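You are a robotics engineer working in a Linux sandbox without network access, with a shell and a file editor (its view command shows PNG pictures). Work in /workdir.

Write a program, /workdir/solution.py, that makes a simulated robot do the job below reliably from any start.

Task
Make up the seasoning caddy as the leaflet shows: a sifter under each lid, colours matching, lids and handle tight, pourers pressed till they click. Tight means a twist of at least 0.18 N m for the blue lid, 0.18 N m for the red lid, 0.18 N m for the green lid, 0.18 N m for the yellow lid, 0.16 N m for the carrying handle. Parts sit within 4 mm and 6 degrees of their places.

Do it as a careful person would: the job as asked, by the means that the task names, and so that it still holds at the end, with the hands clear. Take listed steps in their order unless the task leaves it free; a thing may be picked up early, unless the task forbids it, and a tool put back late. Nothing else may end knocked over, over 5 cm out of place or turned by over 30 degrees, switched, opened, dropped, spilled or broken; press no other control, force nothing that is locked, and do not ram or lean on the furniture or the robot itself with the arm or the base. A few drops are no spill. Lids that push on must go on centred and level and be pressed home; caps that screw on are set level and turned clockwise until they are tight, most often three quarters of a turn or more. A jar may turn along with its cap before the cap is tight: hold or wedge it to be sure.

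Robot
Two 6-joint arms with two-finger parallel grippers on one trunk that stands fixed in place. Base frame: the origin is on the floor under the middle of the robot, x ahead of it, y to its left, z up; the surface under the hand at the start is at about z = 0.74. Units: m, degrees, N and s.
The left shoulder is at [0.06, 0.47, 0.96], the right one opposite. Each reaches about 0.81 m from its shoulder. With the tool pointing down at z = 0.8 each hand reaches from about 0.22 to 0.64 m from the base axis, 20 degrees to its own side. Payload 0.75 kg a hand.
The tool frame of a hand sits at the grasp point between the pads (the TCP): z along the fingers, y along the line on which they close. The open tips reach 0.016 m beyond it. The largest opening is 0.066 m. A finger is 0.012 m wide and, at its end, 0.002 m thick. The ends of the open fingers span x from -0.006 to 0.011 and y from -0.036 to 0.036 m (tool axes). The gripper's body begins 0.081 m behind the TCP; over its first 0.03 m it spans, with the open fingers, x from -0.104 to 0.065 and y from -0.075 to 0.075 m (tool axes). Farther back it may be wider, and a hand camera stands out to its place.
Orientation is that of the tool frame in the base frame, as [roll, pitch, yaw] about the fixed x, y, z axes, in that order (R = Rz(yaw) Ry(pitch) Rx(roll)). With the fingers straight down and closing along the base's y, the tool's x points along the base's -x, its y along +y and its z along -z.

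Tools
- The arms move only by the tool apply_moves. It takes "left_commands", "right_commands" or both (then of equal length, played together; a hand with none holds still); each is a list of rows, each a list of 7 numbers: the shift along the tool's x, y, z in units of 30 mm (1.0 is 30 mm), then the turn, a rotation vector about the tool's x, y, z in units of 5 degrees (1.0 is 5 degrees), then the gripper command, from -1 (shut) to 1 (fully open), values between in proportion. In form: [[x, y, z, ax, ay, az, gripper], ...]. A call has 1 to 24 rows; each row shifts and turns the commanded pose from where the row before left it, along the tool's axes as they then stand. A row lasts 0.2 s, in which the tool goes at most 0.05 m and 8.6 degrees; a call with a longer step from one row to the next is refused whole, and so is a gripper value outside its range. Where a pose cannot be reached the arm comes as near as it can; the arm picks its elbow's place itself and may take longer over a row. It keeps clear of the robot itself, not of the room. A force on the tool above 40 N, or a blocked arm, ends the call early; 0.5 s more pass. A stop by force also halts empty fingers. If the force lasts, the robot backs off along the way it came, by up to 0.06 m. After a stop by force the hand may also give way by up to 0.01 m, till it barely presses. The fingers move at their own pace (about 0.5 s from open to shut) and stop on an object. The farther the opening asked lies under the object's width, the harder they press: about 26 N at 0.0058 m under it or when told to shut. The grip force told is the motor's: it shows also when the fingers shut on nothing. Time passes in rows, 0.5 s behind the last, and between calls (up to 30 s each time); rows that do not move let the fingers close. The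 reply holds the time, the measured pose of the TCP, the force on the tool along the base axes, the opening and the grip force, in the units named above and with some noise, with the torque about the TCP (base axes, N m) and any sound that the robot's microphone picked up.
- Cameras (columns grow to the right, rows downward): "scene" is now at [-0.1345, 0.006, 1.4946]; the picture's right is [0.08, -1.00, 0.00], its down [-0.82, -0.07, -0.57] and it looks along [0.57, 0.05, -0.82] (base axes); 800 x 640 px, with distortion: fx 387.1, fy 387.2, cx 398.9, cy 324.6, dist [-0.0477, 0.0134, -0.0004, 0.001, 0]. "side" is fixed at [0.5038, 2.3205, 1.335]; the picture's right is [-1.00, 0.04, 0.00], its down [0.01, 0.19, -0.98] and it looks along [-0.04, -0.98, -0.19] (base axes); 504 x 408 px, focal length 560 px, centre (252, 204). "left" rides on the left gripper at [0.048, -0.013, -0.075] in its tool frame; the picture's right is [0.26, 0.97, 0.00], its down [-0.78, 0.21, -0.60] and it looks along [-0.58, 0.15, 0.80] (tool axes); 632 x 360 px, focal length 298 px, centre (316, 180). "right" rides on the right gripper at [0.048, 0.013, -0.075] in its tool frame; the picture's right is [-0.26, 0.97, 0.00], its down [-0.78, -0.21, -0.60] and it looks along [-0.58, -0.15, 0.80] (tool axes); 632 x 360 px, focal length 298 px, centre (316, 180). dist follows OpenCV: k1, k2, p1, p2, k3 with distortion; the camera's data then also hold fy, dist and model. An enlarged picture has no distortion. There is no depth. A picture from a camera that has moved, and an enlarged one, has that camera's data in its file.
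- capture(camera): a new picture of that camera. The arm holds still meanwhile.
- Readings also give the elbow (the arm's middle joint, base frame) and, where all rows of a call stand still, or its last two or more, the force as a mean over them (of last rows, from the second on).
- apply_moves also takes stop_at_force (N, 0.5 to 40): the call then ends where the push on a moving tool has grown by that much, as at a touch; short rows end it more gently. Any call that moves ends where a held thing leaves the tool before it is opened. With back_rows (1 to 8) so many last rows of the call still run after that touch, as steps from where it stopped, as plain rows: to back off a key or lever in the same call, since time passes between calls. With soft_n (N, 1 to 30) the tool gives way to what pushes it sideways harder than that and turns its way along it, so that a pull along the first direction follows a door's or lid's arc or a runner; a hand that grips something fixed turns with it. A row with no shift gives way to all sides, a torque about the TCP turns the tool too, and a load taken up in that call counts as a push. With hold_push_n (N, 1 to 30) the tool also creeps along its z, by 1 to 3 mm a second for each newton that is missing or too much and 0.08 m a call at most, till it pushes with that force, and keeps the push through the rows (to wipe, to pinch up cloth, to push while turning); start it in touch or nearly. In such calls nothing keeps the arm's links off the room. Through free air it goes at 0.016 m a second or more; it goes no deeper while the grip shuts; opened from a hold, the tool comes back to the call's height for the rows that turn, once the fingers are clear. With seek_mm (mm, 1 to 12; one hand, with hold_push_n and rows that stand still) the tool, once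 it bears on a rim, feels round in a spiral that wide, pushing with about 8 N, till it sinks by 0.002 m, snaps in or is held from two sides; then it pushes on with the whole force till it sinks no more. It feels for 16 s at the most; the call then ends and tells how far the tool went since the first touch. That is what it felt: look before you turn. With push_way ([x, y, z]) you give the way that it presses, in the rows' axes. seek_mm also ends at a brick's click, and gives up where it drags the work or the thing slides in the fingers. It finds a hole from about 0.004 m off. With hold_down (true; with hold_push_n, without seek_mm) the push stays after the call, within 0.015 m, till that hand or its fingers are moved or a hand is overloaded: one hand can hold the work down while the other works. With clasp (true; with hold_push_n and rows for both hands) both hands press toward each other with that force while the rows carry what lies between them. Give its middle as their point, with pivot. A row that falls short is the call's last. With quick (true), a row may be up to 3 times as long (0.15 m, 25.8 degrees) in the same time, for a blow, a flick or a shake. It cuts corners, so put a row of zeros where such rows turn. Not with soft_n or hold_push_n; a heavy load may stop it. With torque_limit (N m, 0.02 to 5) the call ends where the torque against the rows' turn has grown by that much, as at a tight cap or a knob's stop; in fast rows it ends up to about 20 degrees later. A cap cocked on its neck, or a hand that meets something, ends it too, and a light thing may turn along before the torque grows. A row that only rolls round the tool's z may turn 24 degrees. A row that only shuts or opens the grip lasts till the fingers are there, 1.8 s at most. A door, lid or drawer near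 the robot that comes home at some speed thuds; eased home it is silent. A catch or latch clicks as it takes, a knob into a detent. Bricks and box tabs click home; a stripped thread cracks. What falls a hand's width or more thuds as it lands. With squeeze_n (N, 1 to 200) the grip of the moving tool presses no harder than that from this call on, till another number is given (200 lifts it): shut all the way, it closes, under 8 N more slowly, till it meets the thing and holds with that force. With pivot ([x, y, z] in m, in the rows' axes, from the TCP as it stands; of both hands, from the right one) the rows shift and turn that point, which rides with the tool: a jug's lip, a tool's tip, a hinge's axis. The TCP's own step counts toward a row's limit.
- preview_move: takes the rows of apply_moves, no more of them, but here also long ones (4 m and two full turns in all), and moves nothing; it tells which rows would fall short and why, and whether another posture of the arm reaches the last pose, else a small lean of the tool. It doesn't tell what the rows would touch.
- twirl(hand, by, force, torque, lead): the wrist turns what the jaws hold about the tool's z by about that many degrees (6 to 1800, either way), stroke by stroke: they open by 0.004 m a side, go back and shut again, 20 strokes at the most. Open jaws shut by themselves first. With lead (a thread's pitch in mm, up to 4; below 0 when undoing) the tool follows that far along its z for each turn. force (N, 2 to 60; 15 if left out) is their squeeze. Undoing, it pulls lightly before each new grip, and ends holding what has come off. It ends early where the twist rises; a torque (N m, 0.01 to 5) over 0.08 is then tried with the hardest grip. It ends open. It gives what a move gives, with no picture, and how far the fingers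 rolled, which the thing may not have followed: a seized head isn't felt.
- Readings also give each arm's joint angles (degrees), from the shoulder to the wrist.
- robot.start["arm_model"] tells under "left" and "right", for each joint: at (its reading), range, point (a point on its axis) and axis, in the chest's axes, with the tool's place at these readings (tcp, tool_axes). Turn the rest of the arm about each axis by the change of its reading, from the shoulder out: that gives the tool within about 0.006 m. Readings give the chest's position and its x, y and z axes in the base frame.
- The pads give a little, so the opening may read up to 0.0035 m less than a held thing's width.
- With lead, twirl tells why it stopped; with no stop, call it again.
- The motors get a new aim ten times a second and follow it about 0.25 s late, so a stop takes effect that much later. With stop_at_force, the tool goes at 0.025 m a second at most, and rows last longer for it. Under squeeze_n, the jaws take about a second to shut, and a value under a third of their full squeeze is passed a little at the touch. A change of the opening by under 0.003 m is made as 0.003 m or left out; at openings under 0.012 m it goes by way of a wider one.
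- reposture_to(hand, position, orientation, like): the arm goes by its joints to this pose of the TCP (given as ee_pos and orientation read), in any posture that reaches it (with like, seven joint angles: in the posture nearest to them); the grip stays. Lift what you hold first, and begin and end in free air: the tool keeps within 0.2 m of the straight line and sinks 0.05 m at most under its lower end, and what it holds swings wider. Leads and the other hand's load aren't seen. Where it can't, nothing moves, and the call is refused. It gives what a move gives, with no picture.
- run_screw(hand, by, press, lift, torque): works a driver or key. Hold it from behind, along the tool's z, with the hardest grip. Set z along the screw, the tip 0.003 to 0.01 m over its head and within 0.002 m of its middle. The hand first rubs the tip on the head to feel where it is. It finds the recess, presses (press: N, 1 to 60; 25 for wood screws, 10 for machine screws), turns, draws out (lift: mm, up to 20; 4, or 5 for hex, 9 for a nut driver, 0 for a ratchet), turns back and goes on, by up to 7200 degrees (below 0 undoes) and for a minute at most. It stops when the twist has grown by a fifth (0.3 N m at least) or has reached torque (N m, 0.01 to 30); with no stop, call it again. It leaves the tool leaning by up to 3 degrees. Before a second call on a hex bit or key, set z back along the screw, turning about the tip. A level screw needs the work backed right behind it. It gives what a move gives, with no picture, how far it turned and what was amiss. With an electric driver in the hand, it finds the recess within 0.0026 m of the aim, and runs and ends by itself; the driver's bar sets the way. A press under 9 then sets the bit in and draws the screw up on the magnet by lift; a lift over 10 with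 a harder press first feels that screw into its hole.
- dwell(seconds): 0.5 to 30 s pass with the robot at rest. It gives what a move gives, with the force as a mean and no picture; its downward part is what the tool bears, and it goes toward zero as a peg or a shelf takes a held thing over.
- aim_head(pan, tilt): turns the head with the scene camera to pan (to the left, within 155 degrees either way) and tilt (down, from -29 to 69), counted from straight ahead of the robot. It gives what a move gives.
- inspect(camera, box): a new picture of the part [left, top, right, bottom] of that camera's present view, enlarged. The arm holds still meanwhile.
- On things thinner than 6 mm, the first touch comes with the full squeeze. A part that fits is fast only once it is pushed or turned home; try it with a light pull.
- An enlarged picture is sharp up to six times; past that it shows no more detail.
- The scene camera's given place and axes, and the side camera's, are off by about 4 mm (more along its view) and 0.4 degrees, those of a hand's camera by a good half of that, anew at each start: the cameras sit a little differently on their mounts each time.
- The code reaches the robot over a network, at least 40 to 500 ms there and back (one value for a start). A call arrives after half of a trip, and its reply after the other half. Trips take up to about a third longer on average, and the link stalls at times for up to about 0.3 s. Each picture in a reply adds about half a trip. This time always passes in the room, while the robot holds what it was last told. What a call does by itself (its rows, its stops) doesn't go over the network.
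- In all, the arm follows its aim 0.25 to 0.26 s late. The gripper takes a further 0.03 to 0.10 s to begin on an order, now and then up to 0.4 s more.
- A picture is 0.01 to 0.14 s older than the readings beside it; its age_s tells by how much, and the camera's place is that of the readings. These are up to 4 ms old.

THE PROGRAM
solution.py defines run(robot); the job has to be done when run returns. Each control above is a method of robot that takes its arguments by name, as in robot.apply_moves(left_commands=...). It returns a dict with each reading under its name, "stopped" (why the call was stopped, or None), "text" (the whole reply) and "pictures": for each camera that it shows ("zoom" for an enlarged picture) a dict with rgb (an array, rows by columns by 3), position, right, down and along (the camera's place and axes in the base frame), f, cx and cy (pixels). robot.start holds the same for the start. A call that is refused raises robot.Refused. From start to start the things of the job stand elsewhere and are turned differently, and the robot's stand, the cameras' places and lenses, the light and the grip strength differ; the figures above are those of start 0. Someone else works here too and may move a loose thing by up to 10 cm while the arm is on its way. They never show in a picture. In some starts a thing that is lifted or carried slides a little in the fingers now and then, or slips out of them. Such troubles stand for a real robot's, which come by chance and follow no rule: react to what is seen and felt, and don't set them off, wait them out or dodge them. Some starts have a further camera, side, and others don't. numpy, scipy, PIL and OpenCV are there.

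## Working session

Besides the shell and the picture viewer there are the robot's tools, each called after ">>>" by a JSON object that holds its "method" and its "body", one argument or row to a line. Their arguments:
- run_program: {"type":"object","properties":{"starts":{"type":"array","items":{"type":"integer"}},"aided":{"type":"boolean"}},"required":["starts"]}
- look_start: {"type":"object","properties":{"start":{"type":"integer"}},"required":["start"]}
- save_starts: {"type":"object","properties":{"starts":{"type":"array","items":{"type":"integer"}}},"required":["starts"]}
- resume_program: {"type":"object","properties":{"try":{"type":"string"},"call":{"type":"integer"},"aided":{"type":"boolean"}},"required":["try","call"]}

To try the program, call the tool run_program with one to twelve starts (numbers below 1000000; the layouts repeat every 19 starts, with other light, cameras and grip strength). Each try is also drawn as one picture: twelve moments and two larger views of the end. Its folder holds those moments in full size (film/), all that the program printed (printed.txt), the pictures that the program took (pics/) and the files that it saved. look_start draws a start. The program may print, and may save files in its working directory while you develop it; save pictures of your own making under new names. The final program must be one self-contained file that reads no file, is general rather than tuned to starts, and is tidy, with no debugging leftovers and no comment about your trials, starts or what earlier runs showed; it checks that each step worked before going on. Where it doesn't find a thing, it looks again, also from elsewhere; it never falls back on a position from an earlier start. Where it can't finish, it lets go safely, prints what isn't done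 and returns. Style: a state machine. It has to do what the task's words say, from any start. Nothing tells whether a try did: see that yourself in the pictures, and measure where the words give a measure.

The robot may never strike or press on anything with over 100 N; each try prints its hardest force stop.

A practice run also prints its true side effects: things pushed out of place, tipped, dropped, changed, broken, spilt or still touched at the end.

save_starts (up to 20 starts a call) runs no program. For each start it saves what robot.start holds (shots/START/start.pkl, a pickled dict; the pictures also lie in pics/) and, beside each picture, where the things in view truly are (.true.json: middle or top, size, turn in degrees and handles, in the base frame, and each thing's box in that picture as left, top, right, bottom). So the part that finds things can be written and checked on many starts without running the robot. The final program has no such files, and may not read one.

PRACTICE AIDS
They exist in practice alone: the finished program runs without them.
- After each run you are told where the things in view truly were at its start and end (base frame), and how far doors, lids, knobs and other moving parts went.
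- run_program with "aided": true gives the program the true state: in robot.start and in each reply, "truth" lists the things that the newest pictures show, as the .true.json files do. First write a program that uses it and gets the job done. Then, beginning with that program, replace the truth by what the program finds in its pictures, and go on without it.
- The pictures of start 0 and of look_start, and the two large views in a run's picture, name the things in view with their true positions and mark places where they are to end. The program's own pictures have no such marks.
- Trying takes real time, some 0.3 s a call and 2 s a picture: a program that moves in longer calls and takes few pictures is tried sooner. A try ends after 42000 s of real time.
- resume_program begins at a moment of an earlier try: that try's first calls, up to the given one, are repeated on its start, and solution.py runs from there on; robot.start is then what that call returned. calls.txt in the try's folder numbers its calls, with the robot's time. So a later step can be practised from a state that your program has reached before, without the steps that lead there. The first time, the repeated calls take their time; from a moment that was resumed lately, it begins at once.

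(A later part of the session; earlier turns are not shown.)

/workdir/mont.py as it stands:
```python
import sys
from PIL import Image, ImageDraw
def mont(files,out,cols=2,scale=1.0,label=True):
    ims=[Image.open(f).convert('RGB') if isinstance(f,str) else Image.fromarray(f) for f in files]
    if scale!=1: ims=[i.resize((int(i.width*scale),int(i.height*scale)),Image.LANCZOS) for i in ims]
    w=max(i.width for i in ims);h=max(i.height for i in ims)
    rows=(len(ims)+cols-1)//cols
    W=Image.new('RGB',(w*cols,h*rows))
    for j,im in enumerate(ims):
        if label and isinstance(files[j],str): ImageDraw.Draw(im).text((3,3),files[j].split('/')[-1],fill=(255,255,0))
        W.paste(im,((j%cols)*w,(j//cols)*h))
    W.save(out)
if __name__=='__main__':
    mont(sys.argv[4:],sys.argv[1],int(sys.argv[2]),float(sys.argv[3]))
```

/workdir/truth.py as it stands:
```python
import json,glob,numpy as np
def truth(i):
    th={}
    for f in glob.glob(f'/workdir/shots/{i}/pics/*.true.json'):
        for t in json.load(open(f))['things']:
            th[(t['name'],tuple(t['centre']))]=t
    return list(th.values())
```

```bash
cd /workdir; D=$(ls -d runs/* | tail -1); cut -c1-700 $D/printed.txt; ls $D $D/pics | grep -v json | tr '\n' ' '
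```

```text
/workdir/runs/003_start0
3.0 [0.3525, 0.0166, 0.9546] [178.9, -0.6, 179.7] [3.0, -5.3, 1.9] [] 0.5468807220458984
4.0 [0.3525, 0.0166, 0.9545] [178.9, -0.6, 179.7] [4.1, -4.6, 1.7] [] 0.56308913230896
5.0 [0.3524, 0.0167, 0.9545] [178.9, -0.6, 179.7] [3.3, -4.5, 1.2] [] 0.57364821434021
5.9 [0.3524, 0.0167, 0.9544] [178.9, -0.6, 179.7] [3.2, -5.1, 1.5] [] 0.5352611541748047
t: 5.9
left_ee_pos: [0.3524, 0.0167, 0.9544]
left_orientation: [178.9, -0.6, 179.7]
left_force: [3.2, -5.1, 1.5]
left_mean force: [3.29, -4.61, 1.55]
left_ft_torque: [0.08, 0.07, -0.02]
left_grip_width: 0.0659
left_grip_force: 0.1
left_joint angles: [57.2, 41.7, 0.0, 46.5, -0.1, 93.1, 56.8]
left_elbow: [0.1921, 0.2649, 1.144]
right_ee_pos: [0.2518, -0.6198, 1.0462]
right_orientation: [179.7, -1.0, 160.1]
right_force: [5.5, -2.7, 2.2]
right_mean force: [5.51, -2.85, 2.07]
right_ft_torque: [0.02, -0.05, -0.08]
right_grip_width: 0.0659
right_grip_force: 0.1
right_joint angles: [-38.0, -21.2, 0.0, 114.1, -0.1, 88.1, -18.1]
right_elbow: [0.018, -0.4379, 1.2611]
left joints allow a turn about the tool's z of: [230.0, -110.0]
chest position: [-0.0001, 0.0002, 0.96]
chest axes: [[1.0, 0.0, 0.0], [0.0, 1.0, 0.0], [0.0, 0.0, 1.0]]
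head pan, tilt: [4.7, 55.0]
dict_keys(['stopped', 'text', 't', 'left_ee_pos', 'left_orientation', 'left_force', 'left_mean force', 'left_ft_torque', 'left_grip_width', 'left_grip_force', 'left_joint angles', 'left_elbow', 'right_ee_pos', 'right_orientation', 'right_force', 'right_mean force', 'right_ft_torque', 'right_grip_width', 'right_grip_force', 'right_joint angles', 'right_elbow', "left joints allow a turn about the tool's z of", 'chest position', 'chest axes', 'head pan, tilt', 'pictures'])
[0, 0, 1, 0, 0, 0, 1] 6.9 [0.3524, 0.017, 0.9253] [179.0, -0.5, 179.7] [5.9, -8.4, 3.2]
[0, 0, -1, 0, 0, 0, 1] 8.1 [0.3514, 0.0183, 0.9504] [178.4, -0.9, 179.7] [-1.9, 4.6, -2.7]
[1, 0, 0, 0, 0, 0, 1] 9.0 [0.3216, 0.0166, 0.9481] [178.2, -0.9, 179.2] [10.5, -16.2, 1.3]
[-1, 0, 0, 0, 0, 0, 1] 10.0 [0.3497, 0.0191, 0.9565] [178.8, -0.6, -180.0] [-9.1, 15.0, -3.8]
[0, 1, 0, 0, 0, 0, 1] 10.9 [0.3515, 0.0452, 0.9489] [178.3, -1.0, 179.8] [9.8, -14.1, 1.5]
[0, -1, 0, 0, 0, 0, 1] 11.9 [0.3516, 0.02, 0.957] [178.8, -0.6, 179.5] [-9.3, 14.1, -3.5]
[0, 0, 0.1, 0, 0, 0, 1] 12.9 [0.3524, 0.0176, 0.9579] [179.2, -0.3, 179.5] [-0.8, 2.3, 1.8]
[0, 0, 0.1, 0, 0, 0, 1] 13.8 [0.3528, 0.0171, 0.955] [179.4, -0.3, 179.5] [4.2, -3.9, 3.6]
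[0, 0, -0.1, 0, 0, 0, 1] 14.8 [0.3518, 0.0183, 0.9547] [178.9, -0.6, 179.5] [-9.7, 14.8, -4.1]
[0, 0, -0.1, 0, 0, 0, 1] 15.8 [0.3516, 0.0188, 0.9562] [178.8, -0.6, 179.5] [-8.1, 14.4, -4.7]
[0.05, 0, 0, 0, 0, 0, 1] 16.8 [0.3517, 0.0188, 0.9562] [178.8, -0.6, 179.5] [-2.4, 6.3, -2.1]
[0.05, 0, 0, 0, 0, 0, 1] 17.7 [0.3518, 0.0185, 0.9562] [178.9, -0.6, 179.6] [4.8, -5.7, 2.5]
[-0.05, 0, 0, 0, 0, 0, 1] 18.7 [0.3517, 0.0185, 0.9561] [178.9, -0.6, 179.6] [-1.2, 3.2, -1.2]
[-0.05, 0, 0, 0, 0, 0, 1] 19.6 [0.3516, 0.0186, 0.9562] [178.8, -0.6, 179.6] [-6.8, 10.7, -2.6]
[0, 0.05, 0, 0, 0, 0, 1] 20.6 [0.3518, 0.0183, 0.9562] [178.9, -0.6, 179.6] [0.7, -0.3, 2.3]
[0, 0.05, 0, 0, 0, 0, 1] 21.6 [0.3516, 0.0187, 0.954] [178.8, -0.6, 179.6] [5.4, -7.8, 1.9]
[0, -0.05, 0, 0, 0, 0, 1] 22.6 [0.3512, 0.0191, 0.954] [178.6, -0.7, 179.6] [-4.6, 7.1, -3.1]
[0, -0.05, 0, 0, 0, 0, 1] 23.5 [0.3513, 0.0185, 0.9561] [178.7, -0.7, 179.6] [-9.6, 13.6, -4.1]
{'stopped': None, 'text': 'left hand would fall short: row 1 (row 1: the arm is stretched; short by 0.099 m and 0.0 degrees; no clear posture reaches the last pose from here)', 'left hand would fall short': 'row 1 (row 1: the arm is stretched; short by 0.099 m and 0.0 degrees; no clear posture reaches the last pose from here)', 'pictures': {}}
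t: 25.6
left_ee_pos: [0.3504, 0.0181, 0.9571]
left_orientation: [178.9, -0.9, 179.6]
left_force: [-8.6, 12.2, -2.7]
left_mean force: [-8.74, 13.04, -3.67]
left_ft_torque: [0.04, -0.08, -0.01]
left_grip_width: 0.0
left_grip_force: 19.7
left_joint angles: [57.2, 41.2, 0.0, 46.8, 0.2, 93.4, 56.8]
left_elbow: [0.1913, 0.266, 1.147]
right_ee_pos: [0.2503, -0.6194, 1.0457]
right_orientation: [179.7, -1.1, 160.0]
right_force: [3.3, -0.9, -0.2]
right_mean force: [2.67, -1.04, 0.18]
right_ft_torque: [0.01, -0.02, -0.07]
right_grip_width: 0.0659
right_grip_force: 0.1
right_joint angles: [-38.1, -21.3, 0.0, 114.3, -0.1, 88.2, -18.1]
right_elbow: [0.0178, -0.4369, 1.2611]
left joints allow a turn about the tool's z of: [230.0, -110.0]
chest position: [-0.0001, 0.0002, 0.96]
chest axes: [[1.0, 0.0, 0.0], [0.0, 1.0, 0.0], [0.0, 0.0, 1.0]]
head pan, tilt: [4.7, 55.0]
runs/003_start0: calls.txt film film.png log.pkl pics printed.txt solution.py  runs/003_start0/pics: 000_left.png 000_right.png 000_scene.png 000_side.png 029_left.png 031_left.png 032_zoom.png 033_zoom.png 034_zoom.png 037_zoom.png 038_zoom.png 
```

```bash
cd /workdir; P=runs/003_start0/pics; python3 mont.py tmp/a.png 2 1 $P/029_left.png $P/031_left.png $P/032_zoom.png $P/033_zoom.png $P/034_zoom.png $P/038_zoom.png
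```

```text
(no output)
```

View /workdir/tmp/a.png

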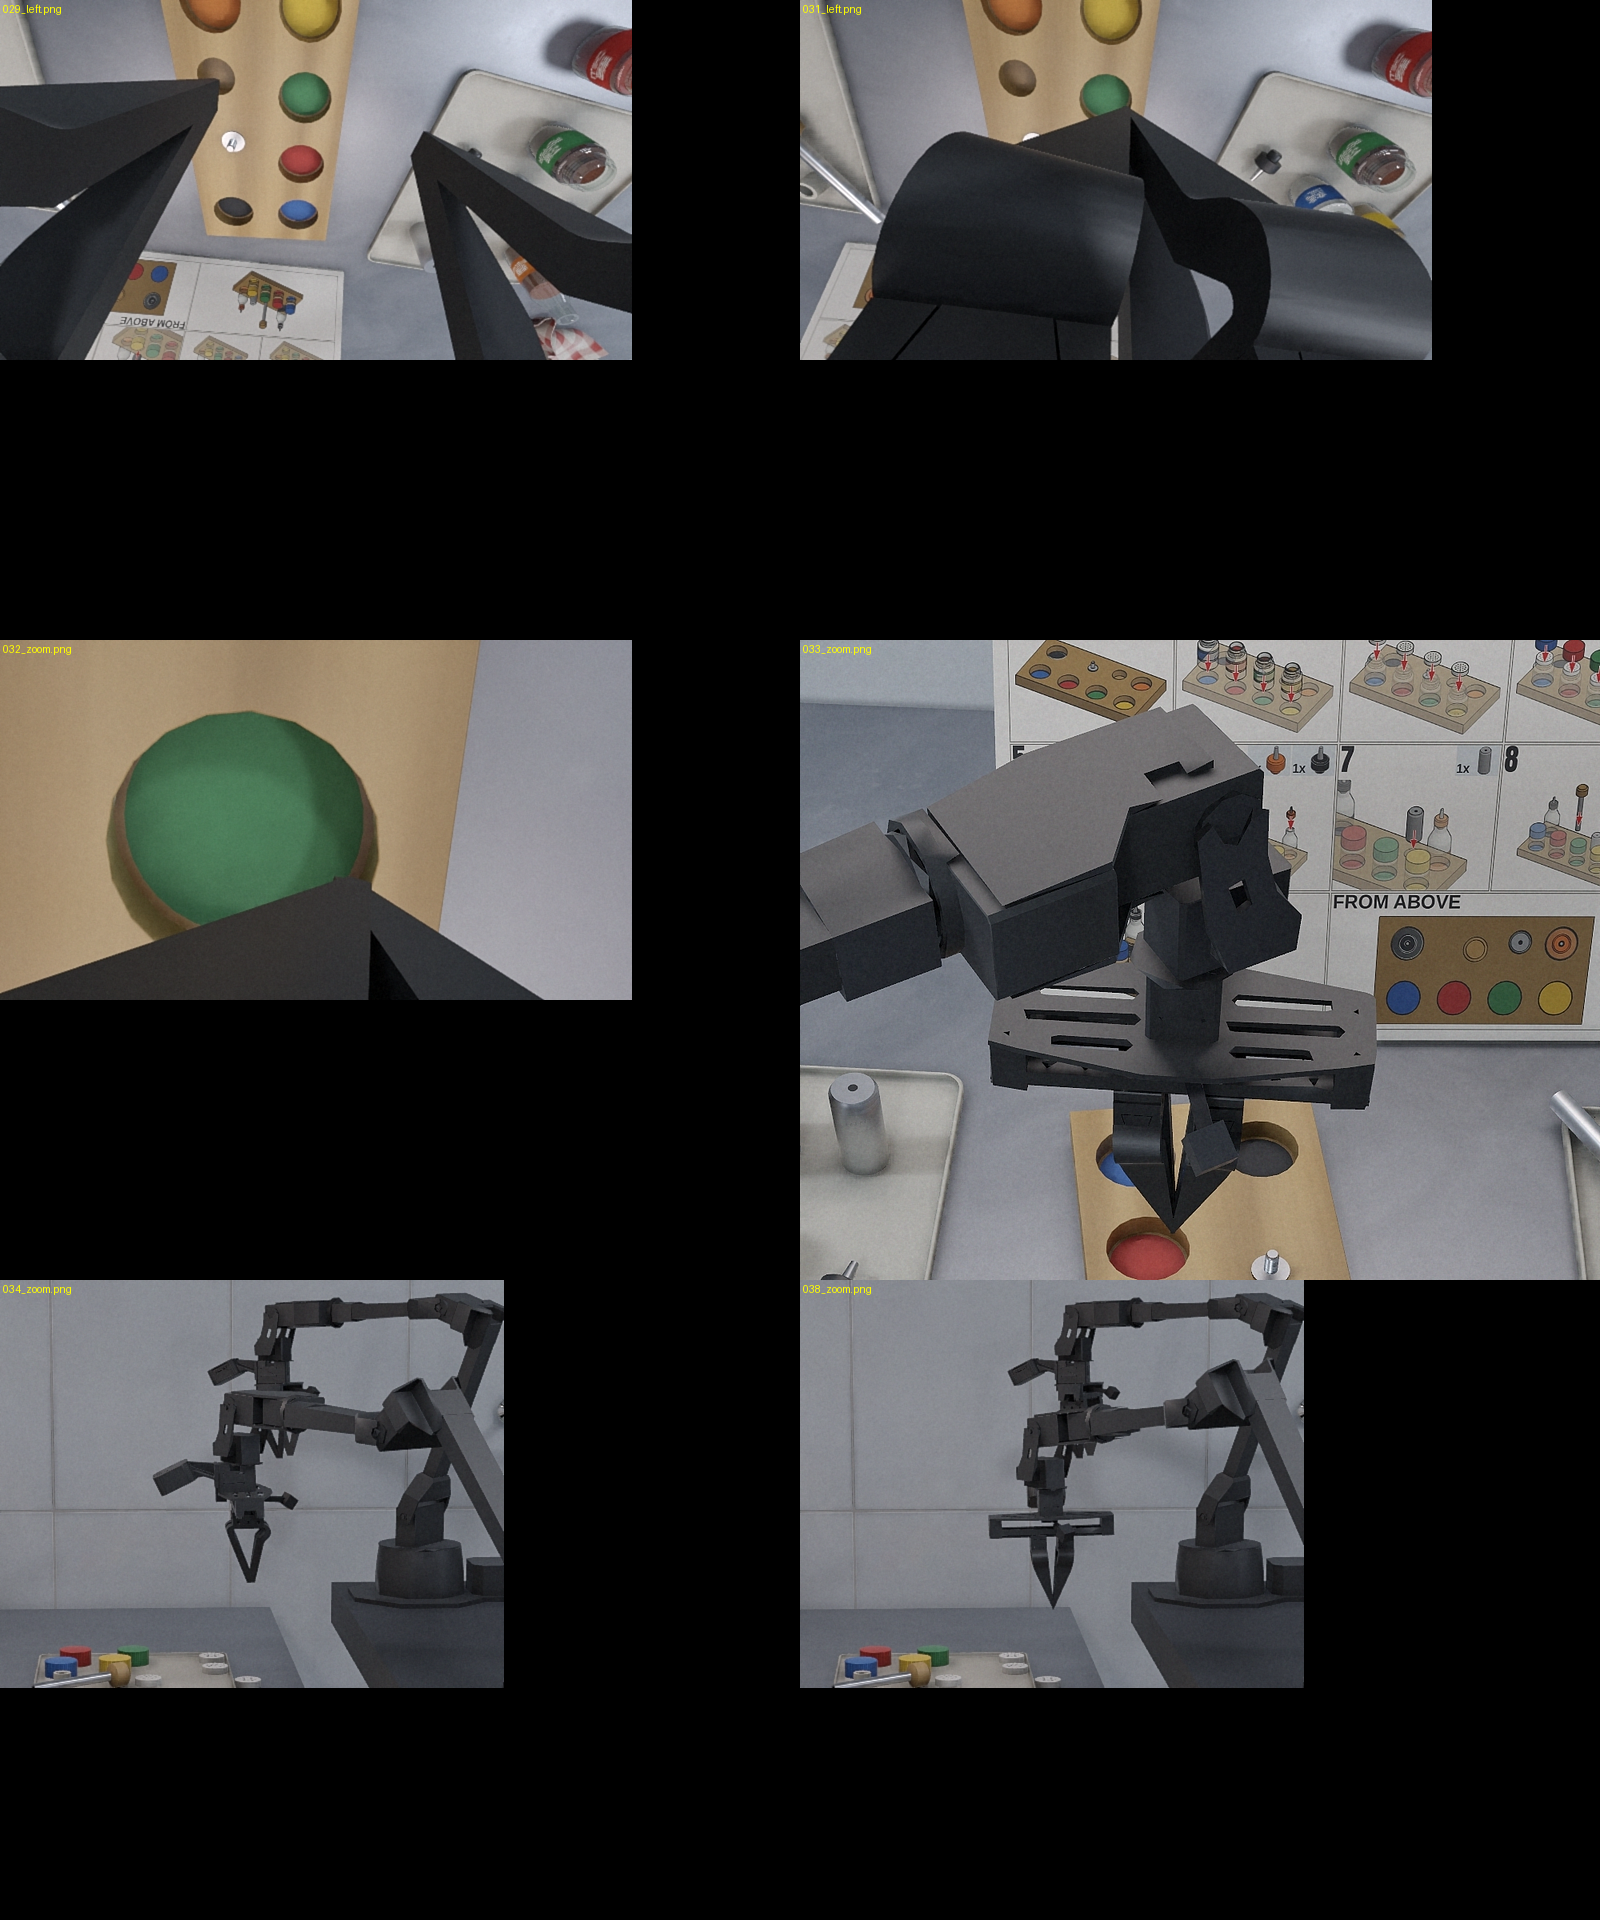

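```bash
cd /workdir; mkdir -p src exp; cat > src/kin.py <<'EOF'
import numpy as np
from scipy.spatial.transform import Rotation as Rot
SIDE={'left':-1.0,'right':1.0}
def rz(a): c,s=np.cos(a),np.sin(a); return np.array([[c,-s,0],[s,c,0],[0,0,1.]])
def ry(a): c,s=np.cos(a),np.sin(a); return np.array([[c,0,s],[0,1,0],[-s,0,c]])
def rx(a): c,s=np.cos(a),np.sin(a); return np.array([[1,0,0],[0,c,-s],[0,s,c]])
TOOL=0.1996
def shoulder(h): return np.array([0.06,-0.47*SIDE[h],0.96])
def joints(r,h):
    j=np.radians(r[h+'_joint angles']); s=SIDE[h]
    return np.array([s*j[0],j[1],j[3],s*j[4],j[5],s*j[6]])
def like(q,h):
    s=SIDE[h]; d=np.degrees(q); return [float(x) for x in (s*d[0],d[1],0,d[2],s*d[3],d[4],s*d[5])]
def chain(q,h):
    S=shoulder(h); R1=rz(q[0]); R2=R1@ry(q[1]); E=S+R2@[0.06,0,0.3]; R3=R2@ry(q[2]); W=E+R3[:,2]*0.3
    R4=R3@rz(q[3]); R5=R4@ry(q[4]); R6=R5@rz(q[5]); P=W+R6[:,2]*TOOL
    return P,R6,np.array([S,S,E,W,W,W]),np.array([R1[:,2],R1[:,1],R1[:,1],R3[:,2],R4[:,1],R6[:,2]])
def fk(q,h): return chain(q,h)[:2]
def jac(q,h):
    P,R,pts,ax=chain(q,h); return np.vstack([np.cross(ax,P-pts).T,ax.T])
def ik(p,R,h,q6=0.):
    W=np.asarray(p)-R[:,2]*TOOL-shoulder(h); q1=np.arctan2(W[1],W[0]); d=np.linalg.norm(W); a=np.hypot(.06,.3)
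    c=(d*d-a*a-.09)/(2*a*.3)
    if abs(c)>1: return None
    e=np.arccos(c); off=np.arctan2(.06,.3)
    q2=np.arctan2(np.hypot(W[0],W[1]),W[2])-np.arctan2(.3*np.sin(e),a+.3*np.cos(e))-off; q3=e+off
    M=(rz(q1)@ry(q2+q3)).T@R
    q5=np.arccos(np.clip(M[2,2],-1,1)); q4=np.arctan2(M[1,2],M[0,2]); q=np.arctan2(M[2,1],-M[2,0])
    q+=2*np.pi*np.round((q6-q)/(2*np.pi))
    return np.array([q1,q2,q3,q4,q5,q])
def pose(r,h): return np.array(r[h+'_ee_pos']), Rot.from_euler('xyz',r[h+'_orientation'],degrees=True).as_matrix()
def down(yaw,tilt=0.,tdir=None):
    "fingers down, camera side away from direction yaw, fingers leaning by tilt toward tdir"
    if tdir is None: tdir=yaw
    return rz(tdir)@ry(-tilt)@rz(yaw-tdir)@ry(np.pi)
def rpy(R): return [float(x) for x in Rot.from_matrix(R).as_euler('xyz',degrees=True)]
EOF
cat > exp/e1.py <<'EOF'
import pickle
def run(robot):
    rng=np.random.default_rng(1)
    log=[('start',robot.start)]
    C=np.array([t for t in robot.start['truth'] if 'caddy' in t['name']][0]['centre'])
    for h in ('left','right'):
        r=robot.reposture_to(hand=h,position=[0.25,-0.62*SIDE[h],1.05],orientation=[180,0,180-20*SIDE[h]])
    r=robot.capture(camera='scene'); p=r['pictures']['scene']
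    d=C-p['position']; u=p['cx']+p['f']*(d@p['right'])/(d@p['along']); v=p['cy']+p['f']*(d@p['down'])/(d@p['along'])
    log.append(('scene',robot.inspect(camera='scene',box=[u-75,v-60,u+75,v+60])))
    for h in ('left','right'):
        n=0
        for it in range(100000):
            if n>=36: break
            yaw=np.arctan2(*(C-shoulder(h))[1::-1])+rng.uniform(-2.2,2.2)
            R=down(yaw,rng.uniform(0,.7),rng.uniform(-np.pi,np.pi))
            cam=np.array([0.048,0.013*SIDE[h],-0.075]); al=R@np.array([-.58,-.15*SIDE[h],.8]); dn=R@np.array([-.78,-.21*SIDE[h],-.6])
            ray=al-0.2*dn; ray/=np.linalg.norm(ray)
            if ray[2]>-.6: continue
            p=C+rng.normal(0,.015,3)*[1,1,0]-ray*rng.uniform(.2,.36)-R@cam
            q=ik(p,R,h)
            if q is None or p[2]<.89 or q[2]<.45 or abs(q[5])>2.8 or q[4]>2.1 or abs(q[3])>1.2 or p[0]>.56 or q[1]>1.15: continue
            try: r=robot.reposture_to(hand=h,position=p.tolist(),orientation=rpy(R),like=like(q,h))
            except robot.Refused as e: print(e); continue
            r=robot.dwell(seconds=1.0)
            c=robot.capture(camera=h)
            log.append((h,r,c['pictures'][h],p,R,q)); n+=1
        r=robot.reposture_to(hand=h,position=[0.25,-0.62*SIDE[h],1.05],orientation=[180,0,180-20*SIDE[h]])
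    pickle.dump(log,open('log.pkl','wb'))
EOF
cat src/kin.py exp/e1.py > solution.py; python3 -c "
import sys;sys.path.insert(0,'src')
from kin import *
import pickle
for r in pickle.load(open('runs/003_start0/log.pkl','rb'))[::5]:
  if 'left_ee_pos' in r:
    for h in SIDE:
        q=joints(r,h);p,R=fk(q,h);p2,R2=pose(r,h)
        print(h,((p-p2)*1000).round(1),np.degrees(Rot.from_matrix(R@R2.T).as_rotvec()).round(2),np.degrees(ik(p2,R2,h)-q).round(2))
"
```

```text
left [-0.1 -0.4 -0. ] [-0.08  0.05 -0.1 ] [ 0.01 -0.05  0.08  0.09  0.01 -0.09]
right [0.3 0.3 0.1] [-0.04  0.12 -0.  ] [-0.02 -0.16  0.22 -0.01 -0.19 -0.02]
left [ 0.2 -0.2 -0.4] [ 0.04  0.03 -0.09] [-0.01 -0.14  0.17 -0.   -0.08 -0.1 ]
right [-0.1 -0.4  0.4] [-0.09  0.01  0.01] [ 0.03 -0.01  0.09  0.08 -0.04  0.03]
left [ 0.2 -0.5 -0.3] [0.   0.05 0.01] [ 0.   -0.17  0.24  0.04 -0.1   0.01]
right [ 0.3 -0.3  0.3] [-0.02  0.09  0.11] [-0.05 -0.12  0.16  0.08 -0.1   0.05]
left [-0.  -0.6  0.3] [-0.06  0.03 -0.09] [ 0.02 -0.13  0.3   0.06 -0.13 -0.07]
right [ 0.4 -0.2  0.4] [0.   0.07 0.11] [-0.05 -0.11  0.18  0.04 -0.12  0.05]
left [-0.  -0.4 -0.6] [0.04 0.03 0.01] [ 0.03 -0.16  0.16  0.   -0.06  0.04]
right [0.2 0.  0.4] [0.   0.07 0.11] [-0.08 -0.07  0.14  0.04 -0.13  0.03]
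left [ 0.3 -0.4  0. ] [-0.04  0.03 -0.  ] [-0.02 -0.16  0.29  0.05 -0.12 -0.02]
right [ 0.2 -0.4  0.3] [0.   0.07 0.01] [ 0.01 -0.11  0.16  0.04 -0.11  0.02]
left [ 0.2 -0.4 -0.2] [ 0.02  0.03 -0.04] [ 0.   -0.12  0.17  0.01 -0.08 -0.04]
right [ 0.3 -0.4  0.3] [0.   0.07 0.01] [-0.   -0.13  0.17  0.04 -0.1   0.  ]
```

>>> {"method": "run_program", "body": {
  "starts": [0,8,13],
  "aided": true
}}

```text
start 0: the program ran to its end; ended at 314 s after 222 calls; force stops 0; side effects: none; picture: runs/004_start0/film.png
truly, at the start (base frame, m): bamboo caddy middle [0.448, -0.01, 0.761], turned -170.0 degrees; salt jar middle [0.466, 0.286, 0.779], turned 54.0 degrees; sifter middle [0.468, -0.296, 0.749], turned -125.0 degrees; chilli jar middle [0.309, 0.276, 0.775], turned -66.0 degrees; sifter middle [0.37, -0.37, 0.749], turned 69.0 degrees; pepper jar middle [0.398, 0.29, 0.779], turned -90.0 degrees; sifter middle [0.372, -0.442, 0.749], turned 88.0 degrees; cumin jar middle [0.488, 0.375, 0.779], turned -90.0 degrees; sifter middle [0.328, -0.295, 0.745], turned 90.0 degrees; soy cruet middle [0.555, 0.277, 0.796], turned 126.0 degrees; vinegar cruet middle [0.561, 0.371, 0.796], turned -94.0 degrees; toothpick holder middle [0.555, 0.214, 0.774], turned -81.0 degrees; blue lid middle [0.592, -0.358, 0.755], turned -87.0 degrees; red lid middle [0.573, -0.435, 0.755], turned -90.0 degrees; green lid middle [0.488, -0.435, 0.755], turned -90.0 degrees; yellow lid middle [0.515, -0.372, 0.755], turned 86.0 degrees
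truly, at the end (base frame, m): bamboo caddy middle [0.448, -0.01, 0.761], turned -170.0 degrees; salt jar middle [0.466, 0.286, 0.779], turned 54.0 degrees; sifter middle [0.468, -0.296, 0.749], turned -125.0 degrees; chilli jar middle [0.309, 0.276, 0.775], turned -66.0 degrees; sifter middle [0.37, -0.37, 0.749], turned 69.0 degrees; pepper jar middle [0.398, 0.29, 0.779], turned -90.0 degrees; sifter middle [0.372, -0.442, 0.749], turned 88.0 degrees; cumin jar middle [0.488, 0.375, 0.779], turned -90.0 degrees; sifter middle [0.328, -0.295, 0.745], turned 90.0 degrees; soy cruet middle [0.555, 0.277, 0.796], turned 126.0 degrees; vinegar cruet middle [0.561, 0.371, 0.796], turned -94.0 degrees; toothpick holder middle [0.555, 0.214, 0.774], turned -81.0 degrees; blue lid middle [0.592, -0.358, 0.755], turned -87.0 degrees; red lid middle [0.573, -0.435, 0.755], turned -90.0 degrees; green lid middle [0.488, -0.435, 0.755], turned -90.0 degrees; yellow lid middle [0.515, -0.372, 0.755], turned 86.0 degrees

start 8: the program ran to its end; ended at 326 s after 222 calls; force stops 0; side effects: none; picture: runs/004_start8/film.png
truly, at the start (base frame, m): bamboo caddy middle [0.424, -0.03, 0.761], turned -107.0 degrees; salt jar middle [0.4, 0.19, 0.779], turned -7.0 degrees; sifter middle [0.348, -0.251, 0.749], turned -90.0 degrees; chilli jar middle [0.273, 0.366, 0.775], turned -6.0 degrees; sifter middle [0.498, -0.357, 0.749], turned -2.0 degrees; pepper jar middle [0.364, 0.299, 0.779], turned -36.0 degrees; sifter middle [0.337, -0.317, 0.749], turned 134.0 degrees; cumin jar middle [0.436, 0.393, 0.779], turned 39.0 degrees; sifter middle [0.348, -0.449, 0.749], turned -90.0 degrees; soy cruet middle [0.522, 0.25, 0.796], turned 52.0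 degrees; vinegar cruet middle [0.528, 0.375, 0.796], turned -90.0 degrees; toothpick holder middle [0.598, 0.374, 0.77], turned -165.0 degrees; blue lid middle [0.469, -0.271, 0.755], turned 62.0 degrees; red lid middle [0.523, -0.435, 0.755], turned -90.0 degrees; green lid middle [0.455, -0.445, 0.755], turned -79.0 degrees; yellow lid middle [0.407, -0.355, 0.755], turned -150.0 degrees
truly, at the end (base frame, m): bamboo caddy middle [0.424, -0.03, 0.761], turned -107.0 degrees; salt jar middle [0.4, 0.19, 0.779], turned -7.0 degrees; sifter middle [0.348, -0.251, 0.749], turned -90.0 degrees; chilli jar middle [0.273, 0.366, 0.775], turned -6.0 degrees; sifter middle [0.498, -0.357, 0.749], turned -2.0 degrees; pepper jar middle [0.364, 0.299, 0.779], turned -36.0 degrees; sifter middle [0.337, -0.317, 0.749], turned 134.0 degrees; cumin jar middle [0.436, 0.393, 0.779], turned 39.0 degrees; sifter middle [0.348, -0.449, 0.749], turned -90.0 degrees; soy cruet middle [0.522, 0.25, 0.796], turned 52.0 degrees; vinegar cruet middle [0.528, 0.375, 0.796], turned -90.0 degrees; toothpick holder middle [0.598, 0.374, 0.77], turned -165.0 degrees; blue lid middle [0.469, -0.271, 0.755], turned 62.0 degrees; red lid middle [0.523, -0.435, 0.755], turned -90.0 degrees; green lid middle [0.455, -0.445, 0.755], turned -79.0 degrees; yellow lid middle [0.407, -0.355, 0.755], turned -150.0 degrees

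start 13: the program ran to its end; ended at 369 s after 222 calls; force stops 0; side effects: none; picture: runs/004_start13/film.png
truly, at the start (base frame, m): bamboo caddy middle [0.448, -0.03, 0.761], turned 41.0 degrees; salt jar middle [0.488, 0.205, 0.779], turned -90.0 degrees; sifter middle [0.377, -0.275, 0.749], turned -86.0 degrees; chilli jar middle [0.442, 0.393, 0.779], turned -164.0 degrees; sifter middle [0.414, -0.369, 0.749], turned -72.0 degrees; pepper jar middle [0.413, 0.29, 0.779], turned 165.0 degrees; sifter middle [0.555, -0.37, 0.749], turned -98.0 degrees; cumin jar middle [0.324, 0.278, 0.775], turned -134.0 degrees; sifter middle [0.419, -0.447, 0.749], turned 88.0 degrees; soy cruet middle [0.578, 0.29, 0.796], turned -90.0 degrees; vinegar cruet middle [0.578, 0.375, 0.796], turned -90.0 degrees; toothpick holder middle [0.506, 0.337, 0.774], turned 1.0 degrees; blue lid middle [0.488, -0.265, 0.755], turned -84.0 degrees; red lid middle [0.574, -0.455, 0.755], turned 42.0 degrees; green lid middle [0.48, -0.452, 0.755], turned -86.0 degrees; yellow lid middle [0.49, -0.343, 0.755], turned 91.0 degrees
truly, at the end (base frame, m): bamboo caddy middle [0.448, -0.03, 0.761], turned 41.0 degrees; salt jar middle [0.488, 0.205, 0.779], turned -90.0 degrees; sifter middle [0.377, -0.275, 0.749], turned -86.0 degrees; chilli jar middle [0.442, 0.393, 0.779], turned -164.0 degrees; sifter middle [0.414, -0.369, 0.749], turned -72.0 degrees; pepper jar middle [0.413, 0.29, 0.779], turned 165.0 degrees; sifter middle [0.555, -0.37, 0.749], turned -98.0 degrees; cumin jar middle [0.324, 0.278, 0.775], turned -134.0 degrees; sifter middle [0.419, -0.447, 0.749], turned 88.0 degrees; soy cruet middle [0.578, 0.29, 0.796], turned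 -90.0 degrees; vinegar cruet middle [0.578, 0.375, 0.796], turned -90.0 degrees; toothpick holder middle [0.506, 0.337, 0.774], turned 1.0 degrees; blue lid middle [0.488, -0.265, 0.755], turned -84.0 degrees; red lid middle [0.574, -0.455, 0.755], turned 42.0 degrees; green lid middle [0.48, -0.452, 0.755], turned -86.0 degrees; yellow lid middle [0.49, -0.343, 0.755], turned 91.0 degrees
```

```bash
ls /workdir/runs
```

```text
002_start0
003_start0
004_start0
004_start13
004_start8
```

```bash
cd /workdir; cat > src/cam.py <<'EOF'
import cv2
class View:
    def __init__(s,pic):
        s.rgb=np.asarray(pic['rgb']); s.f=float(pic['f']); s.fy=float(pic.get('fy',pic['f'])); s.c=np.array([pic['cx'],pic['cy']],float)-.5
        s.dist=pic.get('dist'); s.p=np.array(pic['position'],float)
        u,_,vt=np.linalg.svd(np.array([pic['right'],pic['down'],pic['along']],float).T); s.R=u@vt
    def px(s,X):
        d=(np.asarray(X,float)-s.p)@s.R; z=np.maximum(d[...,2],1e-4); x=d[...,0]/z; y=d[...,1]/z
        if s.dist is not None:
            k1,k2,p1,p2,k3=s.dist; r2=x*x+y*y; g=1+r2*(k1+r2*(k2+r2*k3))
            x,y=x*g+2*p1*x*y+p2*(r2+2*x*x),y*g+p1*(r2+2*y*y)+2*p2*x*y
        return np.stack([x*s.f,y*s.fy],-1)+s.c
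    def ray(s,uv):
        n=(np.asarray(uv,float)-s.c)/[s.f,s.fy]
        if s.dist is not None: n=cv2.undistortPoints(n.reshape(-1,1,2),np.eye(3),np.array(s.dist,float)).reshape(n.shape)
        return np.concatenate([n,np.ones_like(n[...,:1])],-1)@s.R.T
    def at(s,uv,z):
        d=s.ray(uv); return s.p+d*((z-s.p[2])/d[...,2])[...,None]
    def plane(s,o,ex,ey,nx,ny):
        g=np.asarray(o)+np.arange(nx)[None,:,None]*np.asarray(ex)+np.arange(ny)[:,None,None]*np.asarray(ey)
        m=s.px(g).astype(np.float32); return cv2.remap(s.rgb,m[...,0],m[...,1],cv2.INTER_LINEAR)
EOF
cat > dev.py <<'EOF'
import pickle,sys,json,glob,os
from PIL import Image
from mont import mont
from truth import truth
np=None
exec(open('/workdir/src/kin.py').read()); exec(open('/workdir/src/cam.py').read())
np.set_printoptions(precision=4,suppress=True,linewidth=180)
def load(d,n):
    f=glob.glob(f'/workdir/runs/{d}/pics/{n:03d}_*.png')[0]
    p=json.load(open(f[:-3]+'json')); p['rgb']=np.array(Image.open(f).convert('RGB')); return p
EOF
python3 -c "
from dev import *
L=pickle.load(open('runs/004_start0/log.pkl','rb'))
v=View(L[1][1]['pictures']['zoom'])
M=rz(np.radians(-170)); c=np.array([.448,-.01,.765])
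im=v.plane(c+M@[-.175,.1,0],M@[.00025,0,0],M@[0,-.00025,0],1400,800)
for x in range(0,1400,100): cv2.line(im,(x,0),(x,800),(0,255,255),1) 
for y in range(0,800,100): cv2.line(im,(0,y),(1400,y),(0,255,255),1) 
Image.fromarray(im).save('tmp/a.png')
mont([x[2]['rgb'] for x in L[2:74:8]],'tmp/b.png',3,0.8)
"
```

```text
(no output)
```

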